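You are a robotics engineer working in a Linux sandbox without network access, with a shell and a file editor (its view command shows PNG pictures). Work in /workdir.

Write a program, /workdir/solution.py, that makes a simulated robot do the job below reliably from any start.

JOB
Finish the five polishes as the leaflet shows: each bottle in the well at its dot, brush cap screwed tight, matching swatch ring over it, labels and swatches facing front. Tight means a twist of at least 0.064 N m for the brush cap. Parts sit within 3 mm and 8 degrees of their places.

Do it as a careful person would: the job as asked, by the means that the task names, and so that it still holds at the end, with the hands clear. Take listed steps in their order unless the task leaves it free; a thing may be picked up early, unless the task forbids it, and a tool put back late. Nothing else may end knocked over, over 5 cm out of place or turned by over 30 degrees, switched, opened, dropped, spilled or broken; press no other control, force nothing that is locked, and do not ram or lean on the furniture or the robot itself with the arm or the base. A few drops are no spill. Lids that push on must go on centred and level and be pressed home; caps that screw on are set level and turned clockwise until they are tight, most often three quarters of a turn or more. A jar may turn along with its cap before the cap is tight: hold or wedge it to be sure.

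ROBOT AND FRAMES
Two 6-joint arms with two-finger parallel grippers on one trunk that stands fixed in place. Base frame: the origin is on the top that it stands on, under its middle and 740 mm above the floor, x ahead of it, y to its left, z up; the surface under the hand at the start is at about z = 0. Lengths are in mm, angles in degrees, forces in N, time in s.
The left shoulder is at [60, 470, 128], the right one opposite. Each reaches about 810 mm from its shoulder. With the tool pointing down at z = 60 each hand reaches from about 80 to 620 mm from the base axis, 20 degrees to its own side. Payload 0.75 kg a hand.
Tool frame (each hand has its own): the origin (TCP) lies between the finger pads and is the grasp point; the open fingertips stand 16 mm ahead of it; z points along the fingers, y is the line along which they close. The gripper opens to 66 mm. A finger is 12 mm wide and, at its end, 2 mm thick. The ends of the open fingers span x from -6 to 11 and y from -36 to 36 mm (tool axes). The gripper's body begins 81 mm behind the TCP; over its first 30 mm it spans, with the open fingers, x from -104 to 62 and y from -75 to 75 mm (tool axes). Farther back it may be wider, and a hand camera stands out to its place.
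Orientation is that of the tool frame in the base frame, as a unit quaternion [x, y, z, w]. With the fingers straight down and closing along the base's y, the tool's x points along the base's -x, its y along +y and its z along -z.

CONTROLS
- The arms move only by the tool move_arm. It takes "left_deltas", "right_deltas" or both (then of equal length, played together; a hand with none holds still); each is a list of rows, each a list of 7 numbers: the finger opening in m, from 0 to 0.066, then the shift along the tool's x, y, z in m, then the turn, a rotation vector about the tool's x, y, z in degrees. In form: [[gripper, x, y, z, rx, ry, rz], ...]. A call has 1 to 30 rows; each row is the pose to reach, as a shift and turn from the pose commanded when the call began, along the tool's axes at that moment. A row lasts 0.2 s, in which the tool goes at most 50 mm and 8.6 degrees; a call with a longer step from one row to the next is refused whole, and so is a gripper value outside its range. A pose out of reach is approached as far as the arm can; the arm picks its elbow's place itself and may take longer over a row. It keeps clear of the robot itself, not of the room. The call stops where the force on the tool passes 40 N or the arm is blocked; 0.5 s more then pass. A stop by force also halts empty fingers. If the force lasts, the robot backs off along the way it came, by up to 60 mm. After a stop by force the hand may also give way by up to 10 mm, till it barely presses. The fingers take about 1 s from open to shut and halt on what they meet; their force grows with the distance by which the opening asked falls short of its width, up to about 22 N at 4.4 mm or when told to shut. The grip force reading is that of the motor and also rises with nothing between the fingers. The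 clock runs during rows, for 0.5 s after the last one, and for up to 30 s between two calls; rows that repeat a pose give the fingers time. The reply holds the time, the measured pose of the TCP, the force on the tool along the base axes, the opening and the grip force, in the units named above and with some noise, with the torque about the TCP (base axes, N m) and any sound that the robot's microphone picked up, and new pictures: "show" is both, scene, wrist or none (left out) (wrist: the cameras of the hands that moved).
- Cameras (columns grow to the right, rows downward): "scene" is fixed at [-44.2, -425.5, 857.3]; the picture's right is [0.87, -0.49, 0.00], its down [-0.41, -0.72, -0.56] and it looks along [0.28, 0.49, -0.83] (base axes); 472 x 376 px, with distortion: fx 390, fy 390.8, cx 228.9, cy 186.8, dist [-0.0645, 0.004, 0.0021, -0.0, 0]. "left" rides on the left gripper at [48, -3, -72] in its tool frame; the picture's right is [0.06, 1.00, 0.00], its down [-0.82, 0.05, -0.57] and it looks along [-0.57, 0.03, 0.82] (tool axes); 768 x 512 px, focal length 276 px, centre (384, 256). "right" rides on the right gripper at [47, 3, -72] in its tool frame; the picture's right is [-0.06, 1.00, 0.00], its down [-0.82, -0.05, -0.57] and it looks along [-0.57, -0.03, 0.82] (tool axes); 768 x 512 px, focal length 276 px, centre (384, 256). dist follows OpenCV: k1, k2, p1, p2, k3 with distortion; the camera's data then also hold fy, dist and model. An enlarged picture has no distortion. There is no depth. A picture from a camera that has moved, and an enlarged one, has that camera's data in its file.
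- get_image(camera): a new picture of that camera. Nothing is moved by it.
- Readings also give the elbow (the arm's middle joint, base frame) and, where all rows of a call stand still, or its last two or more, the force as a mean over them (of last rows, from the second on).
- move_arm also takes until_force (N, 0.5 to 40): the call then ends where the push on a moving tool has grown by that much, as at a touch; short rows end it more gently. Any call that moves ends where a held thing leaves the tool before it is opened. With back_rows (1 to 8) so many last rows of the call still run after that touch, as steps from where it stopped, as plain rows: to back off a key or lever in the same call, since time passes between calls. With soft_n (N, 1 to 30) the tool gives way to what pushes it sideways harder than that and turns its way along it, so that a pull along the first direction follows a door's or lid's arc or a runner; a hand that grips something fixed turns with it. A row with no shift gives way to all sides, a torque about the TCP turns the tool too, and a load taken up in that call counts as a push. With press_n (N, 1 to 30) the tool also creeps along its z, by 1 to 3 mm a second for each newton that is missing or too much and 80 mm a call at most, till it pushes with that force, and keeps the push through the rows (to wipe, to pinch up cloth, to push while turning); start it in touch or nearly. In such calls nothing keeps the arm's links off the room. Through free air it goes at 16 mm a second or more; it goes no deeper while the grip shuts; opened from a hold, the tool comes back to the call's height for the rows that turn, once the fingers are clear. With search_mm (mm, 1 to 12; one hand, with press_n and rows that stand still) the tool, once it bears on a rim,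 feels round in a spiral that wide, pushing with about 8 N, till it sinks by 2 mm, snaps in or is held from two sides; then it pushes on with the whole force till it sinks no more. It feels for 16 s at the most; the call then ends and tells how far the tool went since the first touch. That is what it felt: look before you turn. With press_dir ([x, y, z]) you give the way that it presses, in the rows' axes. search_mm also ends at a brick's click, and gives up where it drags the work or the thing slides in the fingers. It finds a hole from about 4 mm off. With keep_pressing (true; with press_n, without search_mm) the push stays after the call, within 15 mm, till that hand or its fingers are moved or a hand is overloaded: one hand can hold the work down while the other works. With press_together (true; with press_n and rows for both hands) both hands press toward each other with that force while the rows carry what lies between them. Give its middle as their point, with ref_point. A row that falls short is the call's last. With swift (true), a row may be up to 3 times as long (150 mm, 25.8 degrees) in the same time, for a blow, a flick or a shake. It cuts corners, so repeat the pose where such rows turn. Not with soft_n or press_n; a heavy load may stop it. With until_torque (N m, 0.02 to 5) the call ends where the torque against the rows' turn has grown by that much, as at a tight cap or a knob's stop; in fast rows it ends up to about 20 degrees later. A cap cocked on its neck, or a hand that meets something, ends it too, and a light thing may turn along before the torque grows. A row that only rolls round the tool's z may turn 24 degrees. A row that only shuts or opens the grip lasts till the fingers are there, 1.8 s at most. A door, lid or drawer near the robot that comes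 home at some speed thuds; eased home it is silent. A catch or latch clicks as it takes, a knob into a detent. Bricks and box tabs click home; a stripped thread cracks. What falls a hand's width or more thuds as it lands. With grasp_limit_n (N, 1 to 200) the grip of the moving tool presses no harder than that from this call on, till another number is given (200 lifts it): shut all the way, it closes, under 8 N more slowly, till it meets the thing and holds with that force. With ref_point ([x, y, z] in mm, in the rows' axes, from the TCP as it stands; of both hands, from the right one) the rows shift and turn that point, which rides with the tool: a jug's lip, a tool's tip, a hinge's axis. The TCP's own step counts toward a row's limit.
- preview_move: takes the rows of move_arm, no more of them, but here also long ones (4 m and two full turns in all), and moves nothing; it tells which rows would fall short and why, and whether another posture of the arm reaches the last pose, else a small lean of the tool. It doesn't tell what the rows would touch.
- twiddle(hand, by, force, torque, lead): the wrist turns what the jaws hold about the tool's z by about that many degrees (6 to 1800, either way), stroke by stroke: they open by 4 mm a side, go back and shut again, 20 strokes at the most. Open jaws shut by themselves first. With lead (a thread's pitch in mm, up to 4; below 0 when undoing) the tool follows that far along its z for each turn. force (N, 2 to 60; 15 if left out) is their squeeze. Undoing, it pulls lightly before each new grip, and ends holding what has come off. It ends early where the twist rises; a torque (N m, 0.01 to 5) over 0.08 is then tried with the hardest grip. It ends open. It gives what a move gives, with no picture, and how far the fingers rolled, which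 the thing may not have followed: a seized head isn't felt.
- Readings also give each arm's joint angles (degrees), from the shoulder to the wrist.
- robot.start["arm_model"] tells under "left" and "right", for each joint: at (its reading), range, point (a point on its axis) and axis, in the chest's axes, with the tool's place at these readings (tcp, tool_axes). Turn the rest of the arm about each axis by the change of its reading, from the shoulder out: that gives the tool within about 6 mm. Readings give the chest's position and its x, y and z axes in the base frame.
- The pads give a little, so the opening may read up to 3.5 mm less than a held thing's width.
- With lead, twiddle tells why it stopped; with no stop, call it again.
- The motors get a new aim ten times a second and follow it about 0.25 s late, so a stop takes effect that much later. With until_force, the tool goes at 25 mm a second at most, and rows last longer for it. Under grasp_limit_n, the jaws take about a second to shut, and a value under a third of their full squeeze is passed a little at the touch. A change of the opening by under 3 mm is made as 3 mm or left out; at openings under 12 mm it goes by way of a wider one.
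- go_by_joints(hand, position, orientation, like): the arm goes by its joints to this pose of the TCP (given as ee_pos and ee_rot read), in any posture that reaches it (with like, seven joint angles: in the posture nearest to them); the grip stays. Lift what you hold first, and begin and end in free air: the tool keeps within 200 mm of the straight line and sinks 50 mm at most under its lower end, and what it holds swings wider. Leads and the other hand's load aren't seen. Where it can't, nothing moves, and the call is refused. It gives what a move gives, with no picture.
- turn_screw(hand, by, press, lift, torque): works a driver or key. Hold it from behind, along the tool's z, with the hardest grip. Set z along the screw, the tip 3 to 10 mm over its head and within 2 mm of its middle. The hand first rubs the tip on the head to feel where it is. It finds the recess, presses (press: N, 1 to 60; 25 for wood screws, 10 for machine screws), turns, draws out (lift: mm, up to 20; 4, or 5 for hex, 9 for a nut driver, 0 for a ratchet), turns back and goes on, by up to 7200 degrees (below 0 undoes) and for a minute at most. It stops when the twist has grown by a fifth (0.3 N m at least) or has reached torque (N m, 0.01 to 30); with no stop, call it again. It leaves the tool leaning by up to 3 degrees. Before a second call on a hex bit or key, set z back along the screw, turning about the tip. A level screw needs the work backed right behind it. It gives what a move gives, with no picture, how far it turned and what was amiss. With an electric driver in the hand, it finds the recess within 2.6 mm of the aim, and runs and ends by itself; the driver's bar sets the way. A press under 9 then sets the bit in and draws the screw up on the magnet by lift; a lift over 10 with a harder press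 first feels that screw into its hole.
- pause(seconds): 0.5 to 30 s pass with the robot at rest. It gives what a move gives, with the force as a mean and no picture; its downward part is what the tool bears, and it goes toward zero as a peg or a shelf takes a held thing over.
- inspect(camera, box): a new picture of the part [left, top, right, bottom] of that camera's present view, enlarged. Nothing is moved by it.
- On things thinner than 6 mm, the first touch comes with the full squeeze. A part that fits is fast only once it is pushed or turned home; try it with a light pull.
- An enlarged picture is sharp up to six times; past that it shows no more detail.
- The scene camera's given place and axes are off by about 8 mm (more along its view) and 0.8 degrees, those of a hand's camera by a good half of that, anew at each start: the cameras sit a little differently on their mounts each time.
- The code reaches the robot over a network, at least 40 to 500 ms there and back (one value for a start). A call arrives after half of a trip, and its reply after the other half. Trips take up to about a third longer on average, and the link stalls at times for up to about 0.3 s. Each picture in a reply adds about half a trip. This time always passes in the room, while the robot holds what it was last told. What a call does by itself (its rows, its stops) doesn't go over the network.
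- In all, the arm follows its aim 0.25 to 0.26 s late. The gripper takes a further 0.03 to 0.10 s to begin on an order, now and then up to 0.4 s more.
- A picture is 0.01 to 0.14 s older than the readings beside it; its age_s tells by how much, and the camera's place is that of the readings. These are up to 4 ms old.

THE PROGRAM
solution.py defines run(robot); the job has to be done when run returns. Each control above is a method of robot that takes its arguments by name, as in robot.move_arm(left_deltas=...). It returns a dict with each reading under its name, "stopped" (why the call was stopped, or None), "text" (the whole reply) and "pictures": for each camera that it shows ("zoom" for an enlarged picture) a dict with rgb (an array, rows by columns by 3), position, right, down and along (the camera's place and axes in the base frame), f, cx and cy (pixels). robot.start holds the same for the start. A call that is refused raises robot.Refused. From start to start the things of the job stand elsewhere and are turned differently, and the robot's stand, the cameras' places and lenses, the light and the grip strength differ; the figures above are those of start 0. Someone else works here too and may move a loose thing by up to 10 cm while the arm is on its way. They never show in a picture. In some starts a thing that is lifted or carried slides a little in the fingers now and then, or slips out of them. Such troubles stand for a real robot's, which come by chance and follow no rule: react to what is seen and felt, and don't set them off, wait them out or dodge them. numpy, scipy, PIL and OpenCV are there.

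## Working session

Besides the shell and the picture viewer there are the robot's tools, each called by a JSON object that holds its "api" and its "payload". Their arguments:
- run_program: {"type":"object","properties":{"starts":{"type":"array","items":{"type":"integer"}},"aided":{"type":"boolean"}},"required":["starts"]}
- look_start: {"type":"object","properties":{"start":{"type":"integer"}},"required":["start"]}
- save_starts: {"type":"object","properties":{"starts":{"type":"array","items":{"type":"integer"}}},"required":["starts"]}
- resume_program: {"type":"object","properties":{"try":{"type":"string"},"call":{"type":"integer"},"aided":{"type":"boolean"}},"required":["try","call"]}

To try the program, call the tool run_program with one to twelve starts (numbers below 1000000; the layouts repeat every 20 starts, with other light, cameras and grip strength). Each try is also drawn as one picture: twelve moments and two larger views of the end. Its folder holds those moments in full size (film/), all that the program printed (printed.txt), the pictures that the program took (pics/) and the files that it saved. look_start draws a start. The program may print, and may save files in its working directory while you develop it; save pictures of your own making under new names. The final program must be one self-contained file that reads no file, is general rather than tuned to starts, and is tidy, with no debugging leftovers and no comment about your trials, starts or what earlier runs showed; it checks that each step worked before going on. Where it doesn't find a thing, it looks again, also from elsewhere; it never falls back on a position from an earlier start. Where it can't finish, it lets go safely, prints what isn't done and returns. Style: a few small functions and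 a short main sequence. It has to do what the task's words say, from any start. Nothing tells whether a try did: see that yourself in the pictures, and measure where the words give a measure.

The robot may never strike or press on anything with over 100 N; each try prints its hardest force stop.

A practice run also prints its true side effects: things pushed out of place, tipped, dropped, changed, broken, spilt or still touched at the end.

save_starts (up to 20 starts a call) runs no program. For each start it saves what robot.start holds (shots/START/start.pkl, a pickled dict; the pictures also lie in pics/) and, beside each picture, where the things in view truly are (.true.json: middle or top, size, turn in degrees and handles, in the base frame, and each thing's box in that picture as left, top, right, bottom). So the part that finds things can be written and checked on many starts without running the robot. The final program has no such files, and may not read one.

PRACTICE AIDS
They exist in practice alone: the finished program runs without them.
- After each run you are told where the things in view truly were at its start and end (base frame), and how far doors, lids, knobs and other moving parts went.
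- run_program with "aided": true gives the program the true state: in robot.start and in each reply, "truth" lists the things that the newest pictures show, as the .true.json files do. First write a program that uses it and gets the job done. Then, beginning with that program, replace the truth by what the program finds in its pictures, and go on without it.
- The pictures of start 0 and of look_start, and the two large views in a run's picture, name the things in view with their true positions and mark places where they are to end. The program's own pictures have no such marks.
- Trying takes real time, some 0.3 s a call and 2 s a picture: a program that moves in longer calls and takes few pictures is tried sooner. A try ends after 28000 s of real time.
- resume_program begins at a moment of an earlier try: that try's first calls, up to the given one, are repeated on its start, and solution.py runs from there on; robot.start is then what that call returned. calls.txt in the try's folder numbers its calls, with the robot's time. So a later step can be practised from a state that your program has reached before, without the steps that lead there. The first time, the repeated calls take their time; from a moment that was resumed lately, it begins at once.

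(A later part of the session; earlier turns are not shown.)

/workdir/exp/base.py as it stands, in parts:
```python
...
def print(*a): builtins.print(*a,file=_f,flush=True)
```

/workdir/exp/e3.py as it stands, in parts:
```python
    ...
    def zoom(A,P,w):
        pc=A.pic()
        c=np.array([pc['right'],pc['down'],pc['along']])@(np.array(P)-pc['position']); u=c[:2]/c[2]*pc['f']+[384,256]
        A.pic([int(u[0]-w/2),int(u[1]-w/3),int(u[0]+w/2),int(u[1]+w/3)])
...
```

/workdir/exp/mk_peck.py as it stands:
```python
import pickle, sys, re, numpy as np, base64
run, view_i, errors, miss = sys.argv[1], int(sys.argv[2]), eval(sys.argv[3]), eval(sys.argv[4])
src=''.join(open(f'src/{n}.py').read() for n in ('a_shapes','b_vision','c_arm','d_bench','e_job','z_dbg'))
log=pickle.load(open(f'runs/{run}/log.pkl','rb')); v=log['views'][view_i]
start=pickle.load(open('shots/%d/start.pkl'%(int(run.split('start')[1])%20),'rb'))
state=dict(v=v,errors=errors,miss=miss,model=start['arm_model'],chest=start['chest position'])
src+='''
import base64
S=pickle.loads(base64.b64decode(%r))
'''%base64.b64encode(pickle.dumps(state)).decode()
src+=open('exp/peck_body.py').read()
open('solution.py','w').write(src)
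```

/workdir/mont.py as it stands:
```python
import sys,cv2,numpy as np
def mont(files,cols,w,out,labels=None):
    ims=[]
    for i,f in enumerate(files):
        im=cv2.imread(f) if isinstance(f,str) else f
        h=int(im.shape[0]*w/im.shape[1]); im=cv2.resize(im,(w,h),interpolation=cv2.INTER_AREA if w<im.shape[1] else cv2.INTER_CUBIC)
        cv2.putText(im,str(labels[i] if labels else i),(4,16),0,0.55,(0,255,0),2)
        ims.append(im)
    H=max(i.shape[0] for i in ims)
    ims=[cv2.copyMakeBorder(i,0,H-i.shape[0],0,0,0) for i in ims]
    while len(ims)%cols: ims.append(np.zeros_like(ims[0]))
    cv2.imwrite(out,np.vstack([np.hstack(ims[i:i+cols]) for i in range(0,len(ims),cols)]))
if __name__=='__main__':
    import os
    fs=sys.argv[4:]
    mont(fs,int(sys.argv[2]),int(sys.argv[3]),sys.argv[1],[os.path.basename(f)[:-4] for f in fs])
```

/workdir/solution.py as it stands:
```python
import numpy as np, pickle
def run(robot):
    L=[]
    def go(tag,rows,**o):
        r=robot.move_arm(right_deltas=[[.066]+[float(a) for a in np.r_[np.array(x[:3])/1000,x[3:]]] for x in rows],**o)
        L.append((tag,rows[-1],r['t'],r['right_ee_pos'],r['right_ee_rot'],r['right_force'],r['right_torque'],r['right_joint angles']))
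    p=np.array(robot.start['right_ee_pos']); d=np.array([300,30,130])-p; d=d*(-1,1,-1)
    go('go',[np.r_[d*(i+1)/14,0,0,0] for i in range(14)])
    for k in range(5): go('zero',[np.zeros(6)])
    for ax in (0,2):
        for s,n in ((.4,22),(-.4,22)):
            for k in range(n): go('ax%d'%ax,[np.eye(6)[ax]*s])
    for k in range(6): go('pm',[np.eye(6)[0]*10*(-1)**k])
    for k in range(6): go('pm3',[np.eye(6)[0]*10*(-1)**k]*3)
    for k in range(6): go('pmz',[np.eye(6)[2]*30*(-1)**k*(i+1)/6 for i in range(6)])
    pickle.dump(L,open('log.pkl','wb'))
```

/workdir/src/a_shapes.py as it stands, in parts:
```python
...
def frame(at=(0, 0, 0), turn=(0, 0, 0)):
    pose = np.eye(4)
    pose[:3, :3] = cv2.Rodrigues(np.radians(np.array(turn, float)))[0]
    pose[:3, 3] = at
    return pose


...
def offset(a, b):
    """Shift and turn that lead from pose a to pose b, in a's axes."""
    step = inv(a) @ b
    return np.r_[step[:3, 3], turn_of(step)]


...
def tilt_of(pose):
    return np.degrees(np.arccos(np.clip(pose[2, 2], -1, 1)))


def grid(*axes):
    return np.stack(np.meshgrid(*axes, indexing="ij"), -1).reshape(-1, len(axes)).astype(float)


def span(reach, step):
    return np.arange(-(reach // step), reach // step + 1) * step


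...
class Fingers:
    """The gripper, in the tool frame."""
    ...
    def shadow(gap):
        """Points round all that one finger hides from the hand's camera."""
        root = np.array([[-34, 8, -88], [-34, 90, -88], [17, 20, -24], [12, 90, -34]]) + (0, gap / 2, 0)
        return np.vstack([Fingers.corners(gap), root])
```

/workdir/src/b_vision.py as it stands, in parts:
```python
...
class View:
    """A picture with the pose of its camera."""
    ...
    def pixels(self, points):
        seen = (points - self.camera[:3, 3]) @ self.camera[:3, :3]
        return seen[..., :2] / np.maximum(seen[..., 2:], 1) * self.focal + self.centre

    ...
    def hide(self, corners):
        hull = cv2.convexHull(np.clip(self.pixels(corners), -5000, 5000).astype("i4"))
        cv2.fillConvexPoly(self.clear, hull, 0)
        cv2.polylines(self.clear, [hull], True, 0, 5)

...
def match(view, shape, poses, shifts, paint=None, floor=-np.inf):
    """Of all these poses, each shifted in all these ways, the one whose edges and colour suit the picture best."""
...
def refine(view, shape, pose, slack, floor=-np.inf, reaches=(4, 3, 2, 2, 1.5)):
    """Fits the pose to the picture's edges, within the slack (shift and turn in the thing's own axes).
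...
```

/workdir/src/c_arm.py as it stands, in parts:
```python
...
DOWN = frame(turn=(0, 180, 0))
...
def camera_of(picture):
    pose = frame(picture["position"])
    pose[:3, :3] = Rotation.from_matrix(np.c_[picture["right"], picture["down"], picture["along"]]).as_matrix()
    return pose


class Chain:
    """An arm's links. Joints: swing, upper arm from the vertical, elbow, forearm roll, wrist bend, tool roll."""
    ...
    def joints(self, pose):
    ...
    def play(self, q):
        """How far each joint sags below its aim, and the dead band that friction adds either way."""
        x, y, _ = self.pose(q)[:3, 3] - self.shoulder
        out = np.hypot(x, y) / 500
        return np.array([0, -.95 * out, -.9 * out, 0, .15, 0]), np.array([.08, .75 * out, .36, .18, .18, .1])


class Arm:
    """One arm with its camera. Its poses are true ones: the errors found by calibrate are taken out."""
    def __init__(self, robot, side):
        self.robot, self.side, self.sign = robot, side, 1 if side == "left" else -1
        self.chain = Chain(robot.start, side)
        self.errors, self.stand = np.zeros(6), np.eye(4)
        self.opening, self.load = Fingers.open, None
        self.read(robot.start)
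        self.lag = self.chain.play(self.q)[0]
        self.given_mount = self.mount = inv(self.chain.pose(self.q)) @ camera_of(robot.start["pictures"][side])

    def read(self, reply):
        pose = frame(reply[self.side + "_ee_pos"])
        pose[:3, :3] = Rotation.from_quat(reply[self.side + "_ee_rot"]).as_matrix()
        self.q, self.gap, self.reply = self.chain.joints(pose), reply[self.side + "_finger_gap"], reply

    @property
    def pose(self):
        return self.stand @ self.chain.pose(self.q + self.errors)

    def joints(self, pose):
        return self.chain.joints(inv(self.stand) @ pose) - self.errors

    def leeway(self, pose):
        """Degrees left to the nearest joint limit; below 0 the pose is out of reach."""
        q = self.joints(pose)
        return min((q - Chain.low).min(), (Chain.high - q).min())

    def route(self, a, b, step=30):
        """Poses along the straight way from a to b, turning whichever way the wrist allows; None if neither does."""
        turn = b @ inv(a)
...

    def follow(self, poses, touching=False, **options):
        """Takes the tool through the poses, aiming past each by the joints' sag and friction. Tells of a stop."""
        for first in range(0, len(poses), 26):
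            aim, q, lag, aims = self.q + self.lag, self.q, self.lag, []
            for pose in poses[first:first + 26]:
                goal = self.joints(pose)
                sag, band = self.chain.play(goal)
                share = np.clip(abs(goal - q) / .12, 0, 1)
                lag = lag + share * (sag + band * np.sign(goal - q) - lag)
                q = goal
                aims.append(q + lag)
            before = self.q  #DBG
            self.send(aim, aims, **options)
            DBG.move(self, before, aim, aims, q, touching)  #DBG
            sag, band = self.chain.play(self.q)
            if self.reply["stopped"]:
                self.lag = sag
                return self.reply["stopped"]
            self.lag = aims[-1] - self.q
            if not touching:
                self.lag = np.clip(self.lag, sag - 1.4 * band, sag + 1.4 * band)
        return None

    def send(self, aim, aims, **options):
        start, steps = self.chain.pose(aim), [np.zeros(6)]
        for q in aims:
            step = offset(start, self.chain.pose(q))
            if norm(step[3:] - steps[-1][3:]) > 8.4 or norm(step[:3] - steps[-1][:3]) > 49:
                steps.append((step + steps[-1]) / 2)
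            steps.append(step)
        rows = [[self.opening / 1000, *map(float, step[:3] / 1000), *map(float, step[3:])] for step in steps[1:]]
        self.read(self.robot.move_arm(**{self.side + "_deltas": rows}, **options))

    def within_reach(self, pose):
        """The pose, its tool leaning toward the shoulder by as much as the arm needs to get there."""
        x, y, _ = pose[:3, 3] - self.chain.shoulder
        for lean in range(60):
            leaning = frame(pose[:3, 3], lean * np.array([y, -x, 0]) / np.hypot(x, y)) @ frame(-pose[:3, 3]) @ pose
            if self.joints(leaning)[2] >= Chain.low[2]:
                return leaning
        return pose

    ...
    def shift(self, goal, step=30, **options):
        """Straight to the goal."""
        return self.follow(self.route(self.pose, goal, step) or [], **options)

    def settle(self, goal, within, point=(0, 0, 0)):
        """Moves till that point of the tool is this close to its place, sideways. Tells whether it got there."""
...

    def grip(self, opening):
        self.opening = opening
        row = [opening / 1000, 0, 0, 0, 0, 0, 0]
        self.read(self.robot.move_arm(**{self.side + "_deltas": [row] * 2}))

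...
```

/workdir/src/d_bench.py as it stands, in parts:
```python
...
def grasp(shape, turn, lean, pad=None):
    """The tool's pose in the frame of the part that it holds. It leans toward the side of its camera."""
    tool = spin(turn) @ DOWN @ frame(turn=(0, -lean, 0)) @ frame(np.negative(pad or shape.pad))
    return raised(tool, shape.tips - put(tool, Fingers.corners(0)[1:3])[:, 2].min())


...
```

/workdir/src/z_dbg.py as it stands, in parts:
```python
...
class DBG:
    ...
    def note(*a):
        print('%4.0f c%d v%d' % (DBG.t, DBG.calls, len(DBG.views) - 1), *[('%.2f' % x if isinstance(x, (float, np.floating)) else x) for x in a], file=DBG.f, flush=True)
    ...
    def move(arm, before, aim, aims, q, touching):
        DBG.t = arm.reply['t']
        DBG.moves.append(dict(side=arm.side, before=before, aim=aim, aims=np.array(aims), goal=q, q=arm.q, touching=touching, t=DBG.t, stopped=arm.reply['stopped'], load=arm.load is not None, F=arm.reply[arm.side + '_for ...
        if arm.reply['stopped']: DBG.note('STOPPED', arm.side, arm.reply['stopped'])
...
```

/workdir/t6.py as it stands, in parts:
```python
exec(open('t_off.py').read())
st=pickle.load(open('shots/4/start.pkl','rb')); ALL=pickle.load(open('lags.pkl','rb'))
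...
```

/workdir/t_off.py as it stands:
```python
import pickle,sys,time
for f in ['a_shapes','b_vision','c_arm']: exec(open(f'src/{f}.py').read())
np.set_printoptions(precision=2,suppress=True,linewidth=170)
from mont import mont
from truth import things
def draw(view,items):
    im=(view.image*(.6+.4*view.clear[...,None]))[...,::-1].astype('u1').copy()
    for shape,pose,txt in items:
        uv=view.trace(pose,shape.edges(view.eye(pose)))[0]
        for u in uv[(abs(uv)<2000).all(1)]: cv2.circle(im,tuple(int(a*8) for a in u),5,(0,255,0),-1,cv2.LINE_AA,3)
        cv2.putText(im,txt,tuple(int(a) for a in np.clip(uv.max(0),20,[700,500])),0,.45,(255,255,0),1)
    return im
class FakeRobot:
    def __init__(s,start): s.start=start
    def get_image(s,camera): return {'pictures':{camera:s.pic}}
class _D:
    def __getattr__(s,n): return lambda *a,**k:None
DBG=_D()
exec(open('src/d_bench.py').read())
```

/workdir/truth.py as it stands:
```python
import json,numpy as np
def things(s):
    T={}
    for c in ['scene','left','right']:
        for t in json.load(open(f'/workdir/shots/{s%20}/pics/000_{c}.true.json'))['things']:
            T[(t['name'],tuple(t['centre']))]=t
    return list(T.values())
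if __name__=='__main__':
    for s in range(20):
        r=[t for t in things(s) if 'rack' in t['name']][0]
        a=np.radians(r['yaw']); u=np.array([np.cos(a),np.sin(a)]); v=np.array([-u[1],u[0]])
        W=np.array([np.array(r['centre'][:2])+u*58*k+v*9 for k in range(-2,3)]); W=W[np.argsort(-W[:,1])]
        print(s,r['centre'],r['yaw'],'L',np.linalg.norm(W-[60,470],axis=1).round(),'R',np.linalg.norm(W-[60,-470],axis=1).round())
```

```bash
cd /workdir && python3 - <<'EOF'
import pickle,numpy as np,glob
np.set_printoptions(precision=2,suppress=True,linewidth=200)
L=pickle.load(open(glob.glob('runs/014*/log.pkl')[0],'rb'))
p0=np.array(L[0][3]); c=np.zeros(3)
for i,(tag,row,t,p,q,F,T,j) in enumerate(L):
    if i: c+=np.array(row[:3])*(-1,1,-1)
    print(tag,'c %.1f %.1f'%(c[0],c[2]),'p %.1f %.1f %.1f'%tuple(np.array(p)-p0),end=' | ' if i%3<2 else '\n')
EOF
```

```text
go c 0.0 0.0 p 0.0 0.0 0.0 | zero c 0.0 0.0 p 0.0 0.0 0.0 | zero c 0.0 0.0 p 0.0 0.0 0.0
zero c 0.0 0.0 p 0.0 0.0 0.0 | zero c 0.0 0.0 p 0.0 0.0 0.0 | zero c 0.0 0.0 p 0.0 0.0 0.0
ax0 c -0.4 0.0 p 0.0 0.0 0.0 | ax0 c -0.8 0.0 p 0.0 0.0 0.0 | ax0 c -1.2 0.0 p 0.1 0.2 0.1
ax0 c -1.6 0.0 p 0.1 0.2 0.0 | ax0 c -2.0 0.0 p 0.1 0.2 0.0 | ax0 c -2.4 0.0 p 0.1 0.2 0.0
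ax0 c -2.8 0.0 p 0.0 0.2 -0.3 | ax0 c -3.2 0.0 p -0.2 -0.3 -2.3 | ax0 c -3.6 0.0 p -0.7 -0.1 -2.7
ax0 c -4.0 0.0 p -1.1 0.2 -2.6 | ax0 c -4.4 0.0 p -1.4 0.3 -2.9 | ax0 c -4.8 0.0 p -1.5 0.3 -2.9
ax0 c -5.2 0.0 p -2.0 0.4 -2.7 | ax0 c -5.6 0.0 p -2.4 0.6 -2.7 | ax0 c -6.0 0.0 p -3.9 -0.6 -7.6
ax0 c -6.4 0.0 p -4.0 -0.7 -7.9 | ax0 c -6.8 0.0 p -4.0 -0.7 -7.9 | ax0 c -7.2 0.0 p -4.8 0.0 -7.9
ax0 c -7.6 0.0 p -4.8 0.0 -7.9 | ax0 c -8.0 0.0 p -4.8 0.0 -7.9 | ax0 c -8.4 0.0 p -4.8 0.0 -7.9
ax0 c -8.8 0.0 p -4.8 0.0 -7.9 | ax0 c -8.4 0.0 p -4.8 0.0 -7.9 | ax0 c -8.0 0.0 p -4.8 0.0 -7.9
ax0 c -7.6 0.0 p -4.8 0.0 -7.9 | ax0 c -7.2 0.0 p -4.8 0.0 -7.9 | ax0 c -6.8 0.0 p -4.8 0.0 -7.9
ax0 c -6.4 0.0 p -4.8 0.0 -7.9 | ax0 c -6.0 0.0 p -4.8 0.0 -7.9 | ax0 c -5.6 0.0 p -4.8 0.0 -7.9
ax0 c -5.2 0.0 p -4.5 0.2 -7.0 | ax0 c -4.8 0.0 p -4.5 0.2 -7.0 | ax0 c -4.4 0.0 p -4.6 0.6 -5.4
ax0 c -4.0 0.0 p -4.2 0.5 -5.4 | ax0 c -3.6 0.0 p -4.2 0.5 -5.4 | ax0 c -3.2 0.0 p -2.9 -0.5 -5.2
ax0 c -2.8 0.0 p -2.8 -0.5 -5.2 | ax0 c -2.4 0.0 p -2.3 0.2 -3.3 | ax0 c -2.0 0.0 p -1.9 0.1 -3.3
ax0 c -1.6 0.0 p -1.6 -0.3 -3.4 | ax0 c -1.2 0.0 p -1.3 0.4 0.0 | ax0 c -0.8 0.0 p -0.5 0.1 0.1
ax0 c -0.4 0.0 p -0.1 -0.1 0.1 | ax0 c 0.0 0.0 p 0.3 -0.4 -0.1 | ax2 c 0.0 -0.4 p 0.3 -0.4 -0.1
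ax2 c 0.0 -0.8 p 0.3 -0.4 -0.1 | ax2 c 0.0 -1.2 p 0.8 -0.5 -0.1 | ax2 c 0.0 -1.6 p 0.8 -0.5 -0.1
ax2 c 0.0 -2.0 p 0.9 -0.4 -0.5 | ax2 c 0.0 -2.4 p 1.4 0.1 -2.6 | ax2 c 0.0 -2.8 p 1.4 0.1 -2.9
ax2 c 0.0 -3.2 p 1.4 0.1 -2.9 | ax2 c 0.0 -3.6 p 1.5 0.3 -2.9 | ax2 c 0.0 -4.0 p 1.5 0.4 -2.9
ax2 c 0.0 -4.4 p 1.5 0.5 -2.9 | ax2 c 0.0 -4.8 p 1.5 0.9 -3.3 | ax2 c 0.0 -5.2 p 1.1 0.2 -6.3
ax2 c 0.0 -5.6 p 1.1 0.2 -6.3 | ax2 c 0.0 -6.0 p 1.3 0.1 -7.0 | ax2 c 0.0 -6.4 p 1.3 0.1 -7.0
ax2 c 0.0 -6.8 p 1.3 0.1 -7.0 | ax2 c 0.0 -7.2 p 1.2 0.2 -8.1 | ax2 c 0.0 -7.6 p 1.2 0.2 -8.1
ax2 c 0.0 -8.0 p 1.3 0.3 -9.5 | ax2 c 0.0 -8.4 p 1.3 0.3 -9.5 | ax2 c 0.0 -8.8 p 1.3 0.3 -9.5
ax2 c 0.0 -8.4 p 1.3 0.3 -9.5 | ax2 c 0.0 -8.0 p 1.3 0.3 -9.5 | ax2 c 0.0 -7.6 p 1.3 0.2 -9.5
ax2 c 0.0 -7.2 p 1.3 0.2 -9.5 | ax2 c 0.0 -6.8 p 1.2 0.1 -9.5 | ax2 c 0.0 -6.4 p 1.2 0.0 -9.5
ax2 c 0.0 -6.0 p 1.2 0.0 -9.5 | ax2 c 0.0 -5.6 p 1.2 0.1 -9.5 | ax2 c 0.0 -5.2 p 1.2 0.0 -9.5
ax2 c 0.0 -4.8 p 1.2 0.0 -9.5 | ax2 c 0.0 -4.4 p 0.6 -0.7 -8.1 | ax2 c 0.0 -4.0 p 0.7 -0.6 -7.7
ax2 c 0.0 -3.6 p 0.7 -0.6 -7.7 | ax2 c 0.0 -3.2 p 0.7 -0.6 -7.7 | ax2 c 0.0 -2.8 p 1.1 -0.6 -5.2
ax2 c 0.0 -2.4 p 1.1 -0.3 -4.5 | ax2 c 0.0 -2.0 p 1.1 -0.3 -4.5 | ax2 c 0.0 -1.6 p 1.1 -0.3 -4.5
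ax2 c 0.0 -1.2 p 1.0 -0.4 -3.4 | ax2 c 0.0 -0.8 p 1.1 0.1 -1.9 | ax2 c 0.0 -0.4 p 1.1 0.1 -1.9
ax2 c 0.0 0.0 p 0.9 -0.3 -1.4 | pm c -10.0 0.0 p -7.8 0.1 -12.6 | pm c 0.0 0.0 p 0.1 -0.2 -0.5
pm c -10.0 0.0 p -8.0 0.3 -13.1 | pm c 0.0 0.0 p 0.2 -0.5 -3.8 | pm c -10.0 0.0 p -8.6 0.5 -13.9
pm c 0.0 0.0 p 0.5 -0.5 -1.7 | pm3 c -10.0 0.0 p -9.2 0.4 -12.7 | pm3 c 0.0 0.0 p 0.5 -0.5 -0.8
pm3 c -10.0 0.0 p -7.7 -0.7 -13.9 | pm3 c 0.0 0.0 p 0.9 -1.4 -3.5 | pm3 c -10.0 0.0 p -8.2 -0.9 -13.1
pm3 c 0.0 0.0 p 0.4 -1.8 -2.8 | pmz c 0.0 -30.0 p 0.6 -1.0 -35.6 | pmz c 0.0 0.0 p 0.9 -0.5 -0.5
pmz c 0.0 -30.0 p 1.3 0.3 -34.9 | pmz c 0.0 0.0 p 0.9 -0.5 -1.2 | pmz c 0.0 -30.0 p 1.2 0.0 -35.3
pmz c 0.0 0.0 p 1.0 -0.3 -3.2 | 
```

```bash
cd /workdir && python3 - <<'EOF'
import re
s=open('src/c_arm.py').read()
s=s.replace('''        self.lag = self.chain.play(self.q)[0]
        self.given_mount''','''        self.aim, self.trim = self.q + self.chain.play(self.q)[0], np.zeros(6)
        self.given_mount''')
s=s.replace('''    @property
    def pose(self):
        return self.stand @ self.chain.pose(self.q + self.errors)
''','''    @property
    def pose(self):
        return self.posed(self.q)

    def posed(self, q):
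        return self.stand @ self.chain.pose(q + self.errors)
''')
a=s.index('    def follow('); b=s.index('    def within_reach')
s=s[:a]+'''    def follow(self, poses, touching=False, **options):
        """Takes the tool through the poses, aiming past each by the joints' sag and friction. Tells of a stop."""
        for first in range(0, len(poses), 26):
            before, q, lag, aims = self.q, self.q, self.aim - self.q, []
            for pose in poses[first:first + 26]:
                goal = self.joints(pose)
                sag, band = self.chain.play(goal)
                share = np.clip(abs(goal - q) / .12, 0, 1)
                lag = lag + share * (sag + self.trim + band * np.sign(goal - q) - lag)
                q = goal
                aims.append(q + lag)
            aim = self.aim  #DBG
            self.send(aims, **options)
            DBG.move(self, before, aim, aims, q, touching)  #DBG
            if self.reply["stopped"]:
                self.aim = self.q
                return self.reply["stopped"]
            if not touching:
                self.trim += .35 * np.clip(q - self.q, -.5, .5) * (abs(q - before) > .12)
        return None

    def send(self, aims, **options):
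        start, steps = self.chain.pose(self.aim), [np.zeros(6)]
        for self.aim in aims:
            step = offset(start, self.chain.pose(self.aim))
            if norm(step[3:] - steps[-1][3:]) > 8.4 or norm(step[:3] - steps[-1][:3]) > 49:
                steps.append((step + steps[-1]) / 2)
            steps.append(step)
        rows = [[self.opening / 1000, *map(float, step[:3] / 1000), *map(float, step[3:])] for step in steps[1:]]
        self.read(self.robot.move_arm(**{self.side + "_deltas": rows}, **options))

'''+s[b:]
s=s.replace('''    def grip(self, opening):''','''    def steer(self, point, target):
        """The turns of shoulder and wrist that take this point of the tool to the target, each as a change of joints."""
        def miss(turns):
            return np.r_[put(self.posed(self.q + (0, turns[0], 0, *turns[1:], 0)), point) - target, .2 * turns[1:]]

        turns = least_squares(miss, np.zeros(3)).x
        return np.array([0, turns[0], 0, 0, 0, 0]), np.array([0, 0, 0, *turns[1:], 0])

    def dip(self, point, target, beyond):
        """Lowers that point of the tool through the target. The wrist lines it up and the shoulder alone lets it
        down, since the big joints move in jerks."""
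        for attempt in range(6):
            shoulder, wrist = self.steer(point, target)
            if norm((put(self.posed(self.q + shoulder), point) - target)[:2]) < .3:
                break
            self.follow([self.posed(self.q + wrist)])
        DBG.note('lined up', attempt, put(self.posed(self.q + shoulder), point) - target, 'over', (put(self.pose, point) - target)[2])  #DBG
        shoulder = self.steer(point, target - (0, 0, beyond))[0]
        self.follow([self.posed(self.q + shoulder * share) for share in (.4, .7, 1)], touching=True)

    def grip(self, opening):''')
open('src/c_arm.py','w').write(s)
s=open('exp/mk_peck.py').read()
s=s.replace("state=dict(v=v,","m=[m for m in log['moves'] if m['side']==v['side'] and m['t']<float(sys.argv[5])][-1]\nstate=dict(aim=m['aims'][-1],way=eval(sys.argv[6]),v=v,")
open('exp/mk_peck.py','w').write(s)
EOF
cat > exp/peck_body.py <<'EOF'
def _run(robot):
    v=S['v']; side=v['side']
    arm=Arm.__new__(Arm); arm.robot=robot; arm.side=side; arm.sign=-1
    arm.chain=Chain({'arm_model':S['model'],'chest position':S['chest']},side)
    arm.errors=np.array(S['errors']); arm.stand=v['tool']@inv(arm.chain.pose(v['q']+arm.errors)); arm.mount=inv(v['tool'])@v['camera']
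    arm.opening=0; arm.load=None
    r=robot.get_image(camera=side); arm.read(robot.start)
    arm.given_mount=inv(arm.chain.pose(arm.q))@camera_of(r['pictures'][side]); arm.aim=S['aim']; arm.trim=np.zeros(6)
    lean=tilt_of(arm.pose@DOWN)
    base=frame(-np.array(S['miss']))@arm.pose      # rim at 78
    at=lambda rim,dx=0,dy=0: frame((dx,dy,rim-78))@base
    point=put(inv(grasp(Cap,0,round(lean/5)*5)),(0,0,0))
    def state(tag):
        DBG.note(tag,put(arm.pose,point)-put(at(0),point),offset(base,arm.pose)[3:],arm.reply[side+'_force'])
    def truth():
        r=robot.get_image(camera=side); p=put(arm.pose,point)
        arm.q=arm.chain.joints(camera_of(r['pictures'][side])@inv(arm.given_mount))
        DBG.views.append(dict(side=side,camera=arm.pose@arm.mount,tool=arm.pose,gap=arm.gap,call=DBG.calls,q=arm.q))
        th=[th for th in r['truth'] if ('cap' in th['name'] or 'polish' in th['name']) and norm(np.array(th['centre'][:2])-p[:2])<25]
        DBG.note('      ',[(t['centre'],t['tilt']) for t in th])
        return abs(th[0]['centre'][2]-th[1]['centre'][2])
    for d in (2.4,2,1.6,1.2,.8,.4,0,-.4,-.8,-1.2,-1.6,-2):
        dx,dy=np.array(S['way'])*d
        arm.shift(at(52,dx,dy),3); arm.settle(at(52,dx,dy),1.2,point)
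        if d==2.4: truth()
        arm.dip(point,put(at(47,dx,dy),point),3.5); state('peck %.1f'%d)
        if truth()<25: break
EOF
python3 exp/mk_peck.py 010_start104 50 "[0.06,0.12,0.04,-1.58,1.22,-0.82]" "[-0.43,-0.36,-1.24]" 533.6 "(1,0)" && python3 -m py_compile solution.py; sed -n 274,276p runs/010_start104/calls.txt
```

```text
274 531.3 s get_image
275 532.8 s move_arm
276 536.4 s move_arm
```

{"api": "resume_program", "payload": {"try": "010_start104", "call": 275, "aided": true}}

```text
start 104: the program ran to its end; ended at 581 s after 53 calls; force stops 0; side effects: house yellow cap is still touched; picture: runs/015_start104/film.png
truly, at the start (base frame, mm): house color rack middle [226.0, 19.0, 11.0], turned 87.0 degrees; house polish bottle middle [219.0, 402.0, 30.0], turned -91.0 degrees; house polish bottle middle [212.0, 316.0, 30.0], turned -74.0 degrees; house polish bottle middle [203.0, 267.0, 30.0], turned -94.0 degrees; house polish bottle middle [285.0, 361.0, 30.0], turned -102.0 degrees; house polish bottle middle [276.0, 257.0, 30.0], turned 17.0 degrees; swatch ring middle [218.0, -215.0, 19.0], turned -92.0 degrees; swatch ring middle [217.0, -261.0, 19.0], turned -92.0 degrees; swatch ring middle [215.0, -307.0, 19.0], turned -92.0 degrees; swatch ring middle [213.0, -353.0, 19.0], turned -92.0 degrees; swatch ring middle [212.0, -399.0, 19.0], turned -92.0 degrees; brush cap middle [287.0, -217.0, 41.0], turned -92.0 degrees; brush cap middle [286.0, -263.0, 41.0], turned -92.0 degrees; brush cap middle [284.0, -309.0, 41.0], turned -92.0 degrees; brush cap middle [256.0, -358.0, 15.0], turned -100.0 degrees; brush cap middle [281.0, -401.0, 41.0], turned -92.0 degrees
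truly, at the end (base frame, mm): house color rack middle [226.0, 19.0, 11.0], turned 87.0 degrees; house polish bottle middle [221.0, 20.0, 33.0], turned 87.0 degrees; house polish bottle middle [226.0, 134.0, 33.0], turned 87.0 degrees; house polish bottle middle [213.0, -96.0, 33.0], turned 88.0 degrees; house polish bottle middle [216.0, -39.0, 33.0], turned 87.0 degrees; house polish bottle middle [223.0, 78.0, 33.0], turned 87.0 degrees; swatch ring middle [228.0, 134.0, 58.0], turned 87.0 degrees; brush cap middle [226.0, 134.0, 52.0], turned 139.0 degrees; brush cap middle [222.0, 20.0, 56.0], turned -94.0 degrees; brush cap middle [284.0, -309.0, 41.0], turned -92.0 degrees; bottle board middle [245.0, 330.0, 3.0], turned -97.0 degrees; polish set leaflet middle [460.0, 50.0, 133.0], turned -87.0 degrees; brush board middle [249.0, -308.0, 19.0], turned -92.0 degrees
```

```bash
cd /workdir; cut -c1-200 runs/015_start104/log.txt | sed -e 's/\.0\b//g' | cut -d' ' -f3-
```

```text
c7 v-1 settle 5 [ 0.12 -0.55 -2.43] [-0.08  0.12  0.26]
c8 v0        [([222, 20, 34], 8), ([225, 22, 67], 2)]
c11 v0 lined up 3 [-0.1  -0.26 -0.02] over 7.33
c12 v0 peck 2.4 [ 2.18  0.71 47.58] [ 0.55  0.22 -0.18] [-3.7, -14.7, 4.1]
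c13 v1        [([222, 20, 34], 8), ([224, 21, 61], 1)]
c19 v1 settle 5 [-0.88  0.6  -0.73] [-0.22 -0.1   0.15]
c25 v1 lined up 5 [-0.26 -0.65  0.1 ] over 5.74
c26 v1 peck 2 [ 1.   -0.19 46.8 ] [ 0.49 -0.01 -0.53] [-1.7, -5.2, 1.7]
c27 v2        [([221, 20, 33], 2), ([222, 20, 59], 1)]
c29 v2 settle 1 [0.42 0.73 1.3 ] [ 0.41 -0.12 -0.28]
c35 v2 lined up 5 [ 0.04 -0.48  0.05] over 6.76
c36 v2 peck 1.6 [ 0.95  0.   47.09] [0.46 0.1  0.05] [-1.6, -3.7, 2.3]
c37 v3        [([221, 20, 33], 3), ([223, 20, 60], 1)]
c38 v3 settle 0 [ 0.12 -0.3   0.36] [0.01 0.12 0.12]
c42 v3 lined up 4 [-0.21 -0.14 -0.05] over 8.33
c43 v3 peck 1.2 [ 0.65 -0.46 46.32] [ 0.78  0.1  -0.1 ] [-3.4, -9.2, 2.7]
c44 v4        [([220, 20, 33], 0), ([222, 20, 59], 1)]
c45 v4 settle 0 [ 0.26 -0.15  0.26] [-0.14  0.01 -0.09]
c51 v4 lined up 5 [-0.14 -0.33 -0.03] over 5.53
c52 v4 peck 0.8 [ 1.23 -0.34 43.5 ] [ 0.62  0.11 -0.44] [-3.7, -15.5, -1.1]
c53 v5        [([221, 20, 33], 3), ([222, 20, 56], 1)]
c53 v5 END
```

```bash
cd /workdir && python3 - <<'EOF'
s=open('exp/peck_body.py').read()
a=s.index('    for d in (2.4')
s=s[:a]+'''    def zoom():
        v=View({'rgb':np.zeros((8,8,3),'u1'),'f':276,'cx':384,'cy':256},arm.pose@arm.mount)
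        u,w=v.pixels(put(arm.pose,point)); w=w+5
        r=robot.inspect(camera=side,box=[int(u-128),int(w-85),int(u+128),int(w+85)]); p=r['pictures']['zoom']
        arm.q=arm.chain.joints(camera_of(p)@inv(arm.given_mount))
        DBG.views.append(dict(side=side,camera=arm.pose@arm.mount,tool=arm.pose,gap=arm.gap,call=DBG.calls,q=arm.q,zoom=p))
    truth(); zoom()
    arm.shift(at(60),3); arm.settle(at(60),1.2,point); truth()
    for d in (1.6,1.2,.8,.4,0,-.4,-.8,-1.2,-1.6,-2):
        dx,dy=np.array(S['way'])*d
        arm.shift(at(52,dx,dy),3); arm.settle(at(52,dx,dy),1.2,point)
        state('over'); truth(); zoom()
        arm.dip(point,put(at(47,dx,dy),point),5); state('peck %.1f'%d); zoom()
        if truth()<25: break
'''
open('exp/peck_body.py','w').write(s)
EOF
python3 exp/mk_peck.py 010_start104 50 "[0.06,0.12,0.04,-1.58,1.22,-0.82]" "[-0.43,-0.36,-1.24]" 533.6 "(0,1)" && python3 -m py_compile solution.py
```

```text
(no output)
```

{"api": "resume_program", "payload": {"try": "010_start104", "call": 275, "aided": true}}

```text
start 104: the program ran to its end; ended at 623 s after 123 calls; force stops 0; side effects: house yellow cap is still touched; picture: runs/016_start104/film.png
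truly, at the start (base frame, mm): house color rack middle [226.0, 19.0, 11.0], turned 87.0 degrees; house polish bottle middle [219.0, 402.0, 30.0], turned -91.0 degrees; house polish bottle middle [212.0, 316.0, 30.0], turned -74.0 degrees; house polish bottle middle [203.0, 267.0, 30.0], turned -94.0 degrees; house polish bottle middle [285.0, 361.0, 30.0], turned -102.0 degrees; house polish bottle middle [276.0, 257.0, 30.0], turned 17.0 degrees; swatch ring middle [218.0, -215.0, 19.0], turned -92.0 degrees; swatch ring middle [217.0, -261.0, 19.0], turned -92.0 degrees; swatch ring middle [215.0, -307.0, 19.0], turned -92.0 degrees; swatch ring middle [213.0, -353.0, 19.0], turned -92.0 degrees; swatch ring middle [212.0, -399.0, 19.0], turned -92.0 degrees; brush cap middle [287.0, -217.0, 41.0], turned -92.0 degrees; brush cap middle [286.0, -263.0, 41.0], turned -92.0 degrees; brush cap middle [284.0, -309.0, 41.0], turned -92.0 degrees; brush cap middle [256.0, -358.0, 15.0], turned -100.0 degrees; brush cap middle [281.0, -401.0, 41.0], turned -92.0 degrees
truly, at the end (base frame, mm): house color rack middle [226.0, 19.0, 11.0], turned 87.0 degrees; house polish bottle middle [220.0, 20.0, 33.0], turned 87.0 degrees; house polish bottle middle [226.0, 134.0, 33.0], turned 87.0 degrees; house polish bottle middle [213.0, -96.0, 33.0], turned 88.0 degrees; house polish bottle middle [216.0, -39.0, 33.0], turned 87.0 degrees; house polish bottle middle [223.0, 78.0, 33.0], turned 87.0 degrees; swatch ring middle [218.0, -215.0, 19.0], turned -92.0 degrees; swatch ring middle [228.0, 134.0, 58.0], turned 87.0 degrees; brush cap middle [226.0, 134.0, 52.0], turned 139.0 degrees; brush cap middle [222.0, 19.0, 59.0], turned -94.0 degrees; brush cap middle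 [284.0, -309.0, 41.0], turned -92.0 degrees; bottle board middle [245.0, 330.0, 3.0], turned -97.0 degrees; polish set leaflet middle [460.0, 50.0, 133.0], turned -87.0 degrees; brush board middle [249.0, -308.0, 19.0], turned -92.0 degrees
```

```bash
cd /workdir; cut -c1-200 runs/016_start104/log.txt | sed -e 's/\.0\b//g' | cut -d' ' -f3-; ls runs/016_start104/pics | grep png | tr '\n' ' '
```

```text
 0 c2 v0        [([220, 20, 33], 0), ([221, 20, 89], 1)]
c4 v1 settle 0 [ 0.6   0.02 -1.76] [-0.02 -0.   -0.06]
c5 v2        [([220, 20, 33], 0), ([221, 20, 74], 1)]
c6 v2 settle 0 [ 0.5  -0.19 -0.67] [ 0.2   0.11 -0.12]
c6 v2 over [-0.5   1.79 52.67] [ 0.2   0.11 -0.12] [0.5, 0.7, 5.3]
c7 v3        [([220, 20, 33], 2), ([221, 22, 65], 1)]
c9 v4 lined up 1 [ 0.24 -0.16  0.06] over 5.47
c10 v4 peck 1.6 [-0.08  0.96 46.31] [ 0.55 -0.02 -0.07] [-1.2, -2.5, 6]
c12 v6        [([220, 20, 32], 0), ([222, 21, 59], 1)]
c13 v6 settle 0 [ 0.18  1.05 -0.6 ] [ 0.27 -0.13  0.44]
c13 v6 over [-0.18  0.15 52.6 ] [ 0.27 -0.13  0.44] [2.7, 12.2, -3.1]
c14 v7        [([220, 20, 33], 0), ([222, 20, 65], 1)]
c21 v8 lined up 5 [-0.04 -0.43 -0.  ] over 6.96
c22 v8 peck 1.2 [-0.08  1.86 46.39] [ 0.32 -0.01 -0.04] [-1.7, -6.4, 7.2]
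c24 v10        [([220, 20, 32], 0), ([222, 22, 59], 1)]
c27 v10 settle 2 [ 0.31 -0.92  1.05] [0.   0.11 0.13]
c27 v10 over [-0.31  1.72 50.95] [0.   0.11 0.13] [4.1, 17.9, -1.9]
c28 v11        [([220, 20, 33], 0), ([221, 22, 64], 1)]
c34 v12 lined up 5 [0.01 0.22 0.  ] over 4.84
c35 v12 peck 0.8 [-0.38 -0.34 46.29] [ 0.31 -0.01 -0.17] [-2.6, -8.6, 2.4]
c37 v14        [([220, 20, 33], 0), ([221, 20, 59], 1)]
c38 v14 settle 0 [0.35 0.54 0.1 ] [ 0.34 -0.01  0.09]
c38 v14 over [-0.35 -0.14 51.9 ] [ 0.34 -0.01  0.09] [0.2, 2, -7.1]
c39 v15        [([220, 20, 33], 0), ([221, 20, 65], 1)]
c46 v16 lined up 5 [-0.46  0.06 -0.04] over 9.64
c47 v16 peck 0.4 [-0.31  0.22 47.74] [ 0.67 -0.14  0.03] [0.1, 2.6, 4.2]
c49 v18        [([220, 20, 33], 0), ([222, 21, 60], 1)]
c53 v18 settle 3 [-0.33 -0.36 -1.37] [-0.15 -0.34 -0.08]
c53 v18 over [ 0.33  0.36 53.37] [-0.15 -0.34 -0.08] [-2.8, -15.7, -2.8]
c54 v19        [([220, 20, 33], 0), ([222, 21, 66], 1)]
c55 v20 lined up 0 [-0.07  0.09 -0.02] over 6.33
c56 v20 peck 0 [ 0.47  1.28 46.33] [ 0.63 -0.13 -0.31] [-3.3, -16.5, 3.8]
c58 v22        [([220, 20, 33], 0), ([222, 22, 59], 1)]
c63 v22 settle 4 [1.09 0.2  0.5 ] [ 0.18 -0.12 -0.25]
c63 v22 over [-1.09 -0.6  51.5 ] [ 0.18 -0.12 -0.25] [2.8, 18.9, -0.7]
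c64 v23        [([220, 20, 33], 0), ([220, 20, 64], 1)]
c71 v24 lined up 5 [ 0.19 -0.58  0.05] over 5.45
c72 v24 peck -0.4 [ 0.57  0.93 46.37] [ 0.03 -0.11 -0.48] [-3.5, -15.1, 3.1]
c74 v26        [([220, 20, 32], 0), ([222, 21, 59], 1)]
c76 v26 settle 1 [-0.67 -0.67 -1.57] [-0.12 -0.23  0.14]
c76 v26 over [ 0.67 -0.13 53.57] [-0.12 -0.23  0.14] [3.1, 16.4, -1.9]
c77 v27        [([220, 20, 33], 0), ([222, 20, 66], 1)]
c84 v28 lined up 5 [ 0.37 -0.45  0.1 ] over 6.28
c85 v28 peck -0.8 [-0.03 -0.93 46.3 ] [ 0.32 -0.12 -0.05] [0.5, 1.5, 5.8]
c87 v30        [([220, 20, 33], 0), ([222, 19, 59], 1)]
c88 v30 settle 0 [-0.69  0.01  0.62] [ 0.2  -0.12 -0.14]
c88 v30 over [ 0.69 -1.21 51.38] [ 0.2  -0.12 -0.14] [0.1, 1.3, -6.5]
c89 v31        [([220, 20, 33], 0), ([222, 19, 64], 1)]
c96 v32 lined up 5 [0.63 0.03 0.34] over 8.19
c97 v32 peck -1.2 [ 0.52 -0.88 47.64] [ 0.35  0.59 -0.06] [0.6, 1.2, 4.6]
c99 v34        [([220, 20, 33], 0), ([222, 19, 60], 0)]
c100 v34 settle 0 [-0.57  0.9   0.83] [0.23 0.11 0.08]
c100 v34 over [ 0.57 -2.5  51.17] [0.23 0.11 0.08] [4.5, 18.3, 0.1]
c101 v35        [([220, 19, 33], 1), ([222, 18, 64], 1)]
c108 v36 lined up 5 [ 0.27 -0.53  0.11] over 5.34
c109 v36 peck -1.6 [ 0.25 -1.43 46.16] [0.11 0.11 0.08] [-0.8, -8.5, 3.7]
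c111 v38        [([220, 19, 33], 0), ([222, 19, 59], 0)]
c112 v38 settle 0 [ 0.15  0.47 -0.87] [ 0.01 -0.    0.23]
c112 v38 over [-0.15 -2.47 52.87] [ 0.01 -0.    0.23] [1.7, 5.1, -6]
c113 v39        [([220, 19, 33], 0), ([221, 18, 66], 0)]
c120 v40 lined up 5 [0.18 1.19 0.21] over 7.60
c121 v40 peck -2 [-0.05 -1.46 46.38] [ 0.3   0.11 -0.28] [-2.1, -10.8, 1.4]
c123 v42        [([220, 20, 33], 0), ([222, 19, 59], 0)]
c123 v42 END
317_right.png 318_right.png 319_zoom.png 321_right.png 323_right.png 324_zoom.png 327_zoom.png 328_right.png 330_right.png 331_zoom.png 339_zoom.png 340_right.png 344_right.png 345_zoom.png 352_zoom.png 353_right.png 356_right.png 357_zoom.png 365_zoom.png 366_right.png 371_right.png 372_zoom.png 374_zoom.png 375_right.png 381_right.png 382_zoom.png 390_zoom.png 391_right.png 394_right.png 395_zoom.png 404_zoom.png 405_right.png 407_right.png 408_zoom.png 416_zoom.png 417_right.png 419_right.png 420_zoom.png 428_zoom.png 429_right.png 431_right.png 432_zoom.png 441_zoom.png 442_right.png 
```

```bash
cd /workdir && python3 mont.py view/m.png 2 640 runs/016_start104/pics/319_zoom.png runs/016_start104/pics/357_zoom.png runs/016_start104/pics/365_zoom.png runs/016_start104/pics/441_zoom.png; cat runs/016_start104/pics/319_zoom.json | tr -d ' \n' | cut -c1-400
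```

```text
{"position":[152.8,26.4,173.2],"right":[0.1349,0.9896,0.0495],"down":[0.6388,-0.125,0.7592],"along":[0.7575,-0.0709,-0.649],"f":826.5,"cx":384.0,"cy":424.0,"age_s":0.043}
```

View /workdir/view/m.png

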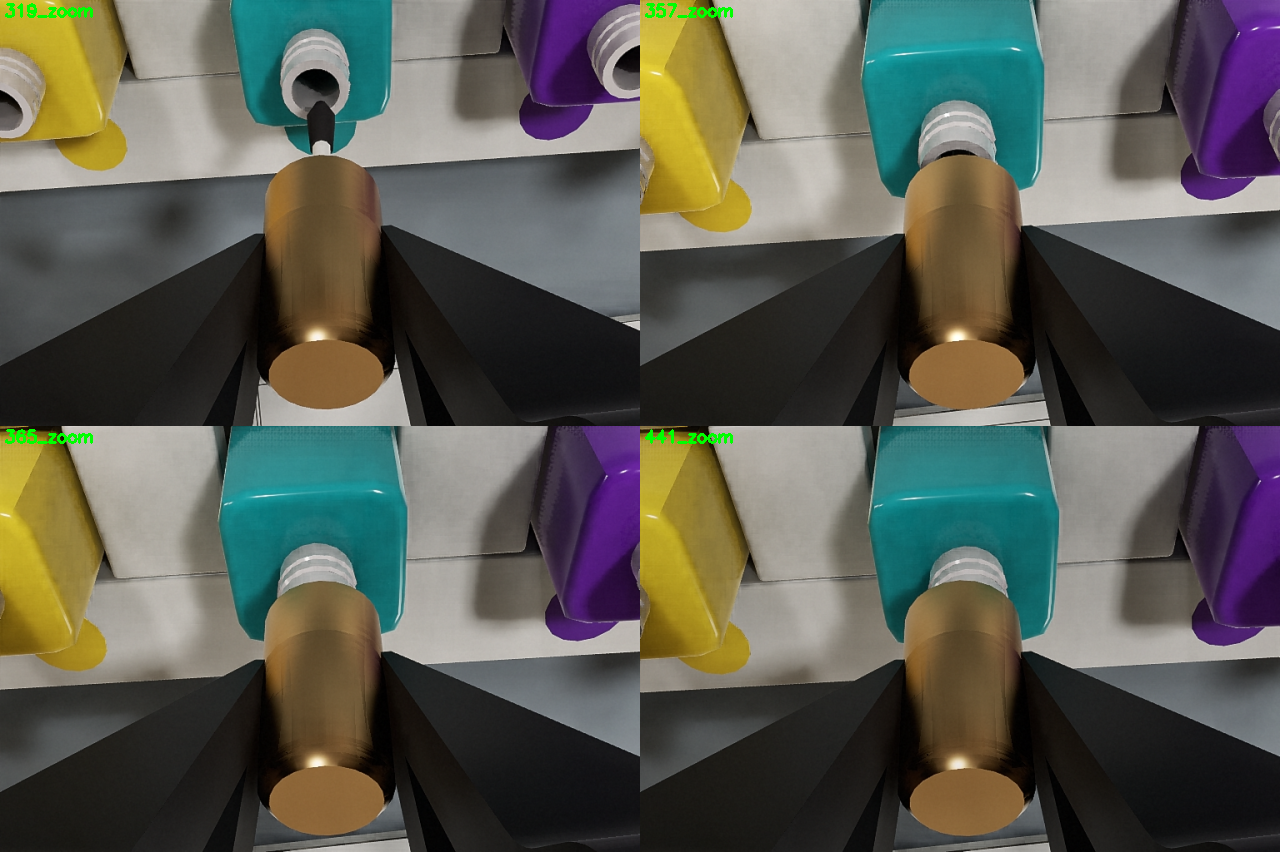

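```bash
cd /workdir && cat > t7.py <<'EOF'
exec(open('t_off.py').read())
L=pickle.load(open('runs/016_start104/log.pkl','rb'))
hold0=grasp(Cap,0,15); bottle0=frame((218.9,15,8.1),(0,0,87)); ims=[]
for i,v in enumerate(L['views']):
    if 'zoom' not in v: continue
    view=View(v['zoom'],v['camera'])
    cap=v['tool']@inv(hold0)
    cap=match(view,Cap,[cap],grid(span(3,.5),span(3,.5),[0]))
    cap,f1=refine(view,Cap,cap,(3,3,3,3,3,3),reaches=(8,6,4,3,2,1.5))
    for side in (1,-1): view.hide(put(v['tool'],Fingers.shadow(v['gap'])*(1,side,1)))
    view.hide(put(cap,Cap.body)); view.hide(put(cap,Cap.solids[1]))
    b=match(view,Bottle,[bottle0],grid(span(4,.5),span(4,.5),[0]),floor=22)
    b,f2=refine(view,Bottle,b,(3,3,3,2,2,3),floor=22,reaches=(8,6,4,3,2,1.5))
    top=put(b,(0,0,47))
    print(i,'cap %.2f'%f1,offset(v['tool']@inv(hold0),cap)[:5],'bottle %.2f'%f2,top,offset(bottle0,b)[3:],'rim-neck',cap[:3,3]-top)
    if i in (1,16,17): ims.append(draw(view,[(Cap,cap,''),(Bottle,b,'')])[:,170:600])
cv2.imwrite('view/m.png',np.hstack(ims))
EOF
python3 t7.py
```

```text
1 cap 0.82 [ 0.43  0.07 -0.32  0.13 -0.03] bottle 0.91 [219.08  14.9   55.55] [ 0.81 -0.14 -0.32] rim-neck [ 0.73  0.53 31.51]
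4 cap 0.78 [ 0.34  0.12 -0.27  0.2   0.02] bottle 0.65 [219.24  17.31  56.26] [ 0.98  2.6  -0.31] rim-neck [0.18 1.1  6.58]
5 cap 0.85 [ 0.29  0.1  -0.23  0.17  0.09] bottle 0.58 [219.21  15.44  55.65] [ 0.38  0.06 -0.42] rim-neck [0.7  1.26 1.11]
8 cap 0.76 [ 0.3   0.09 -0.22  0.11  0.01] bottle 0.64 [219.23  15.59  55.92] [ 1.02 -0.06 -0.18] rim-neck [ 0.49 -0.27  7.3 ]
9 cap 0.81 [ 0.24  0.08 -0.2   0.09  0.14] bottle 0.59 [219.18  15.68  55.79] [ 0.51 -0.02 -0.35] rim-neck [0.51 2.   1.18]
12 cap 0.83 [ 0.27  0.08 -0.25  0.08  0.18] bottle 0.64 [219.31  15.49  55.72] [ 0.73  0.08 -0.3 ] rim-neck [0.2  1.9  5.81]
13 cap 0.81 [ 0.24  0.07 -0.21  0.04  0.15] bottle 0.58 [219.13  15.26  55.83] [ 0.43 -0.16 -0.25] rim-neck [0.26 0.63 1.11]
16 cap 0.78 [ 0.28  0.07 -0.24  0.06  0.13] bottle 0.68 [219.19  15.13  55.82] [ 0.77 -0.02 -0.12] rim-neck [0.31 0.58 7.62]
17 cap 0.78 [ 0.26  0.09 -0.23  0.08  0.09] bottle 0.56 [219.14  15.37  55.95] [ 0.45  0.02 -0.39] rim-neck [0.57 0.7  2.32]
20 cap 0.78 [ 0.26  0.06 -0.26  0.01  0.21] bottle 0.76 [219.33  15.57  55.84] [ 0.61 -0.15 -0.21] rim-neck [0.87 1.11 7.83]
21 cap 0.82 [ 0.21  0.06 -0.23  0.03  0.33] bottle 0.58 [218.99  15.62  55.68] [ 0.34  0.13 -0.28] rim-neck [0.95 1.58 1.15]
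24 cap 0.82 [ 0.25  0.06 -0.3   0.    0.41] bottle 0.56 [219.32  15.42  55.76] [ 1.06  0.07 -0.36] rim-neck [-0.74 -0.35  6.17]
25 cap 0.83 [ 0.2   0.06 -0.27 -0.01  0.55] bottle 0.61 [219.2   15.55  55.91] [ 0.8   0.18 -0.43] rim-neck [1.04 0.97 1.06]
28 cap 0.75 [ 0.19  0.05 -0.29 -0.04  0.6 ] bottle 0.78 [219.15  15.43  55.8 ] [ 0.87  0.02 -0.19] rim-neck [0.99 0.04 7.78]
29 cap 0.81 [ 0.18  0.05 -0.27 -0.03  0.63] bottle 0.54 [219.34  15.53  55.54] [ 0.99  0.26 -0.44] rim-neck [ 0.53 -0.89  1.1 ]
32 cap 0.76 [ 0.18  0.05 -0.27 -0.05  0.62] bottle 0.66 [219.41  15.45  56.1 ] [ 0.9   0.04 -0.05] rim-neck [ 1.09 -0.93  5.98]
33 cap 0.81 [ 0.21  0.05 -0.3  -0.04  0.63] bottle 0.59 [219.38  15.6   55.6 ] [ 0.8  -0.04 -0.33] rim-neck [ 1.01 -0.59  2.44]
36 cap 0.81 [ 0.21  0.07 -0.32  0.    0.61] bottle 0.68 [219.38  14.43  55.99] [ 1.   -0.77 -0.35] rim-neck [ 0.78 -1.27  5.85]
37 cap 0.83 [ 0.15  0.06 -0.28 -0.04  0.86] bottle 0.58 [219.03  14.83  55.63] [ 0.84 -0.06 -0.37] rim-neck [ 0.89 -0.43  1.08]
40 cap 0.78 [ 0.15  0.05 -0.28 -0.05  0.85] bottle 0.67 [219.23  14.86  55.94] [ 0.92  0.08 -0.42] rim-neck [ 0.24 -1.36  7.75]
41 cap 0.83 [ 0.11  0.06 -0.25  0.01  0.94] bottle 0.42 [219.32  16.03  55.58] [-0.05  1.15 -0.41] rim-neck [ 0.32 -1.29  1.2 ]
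```

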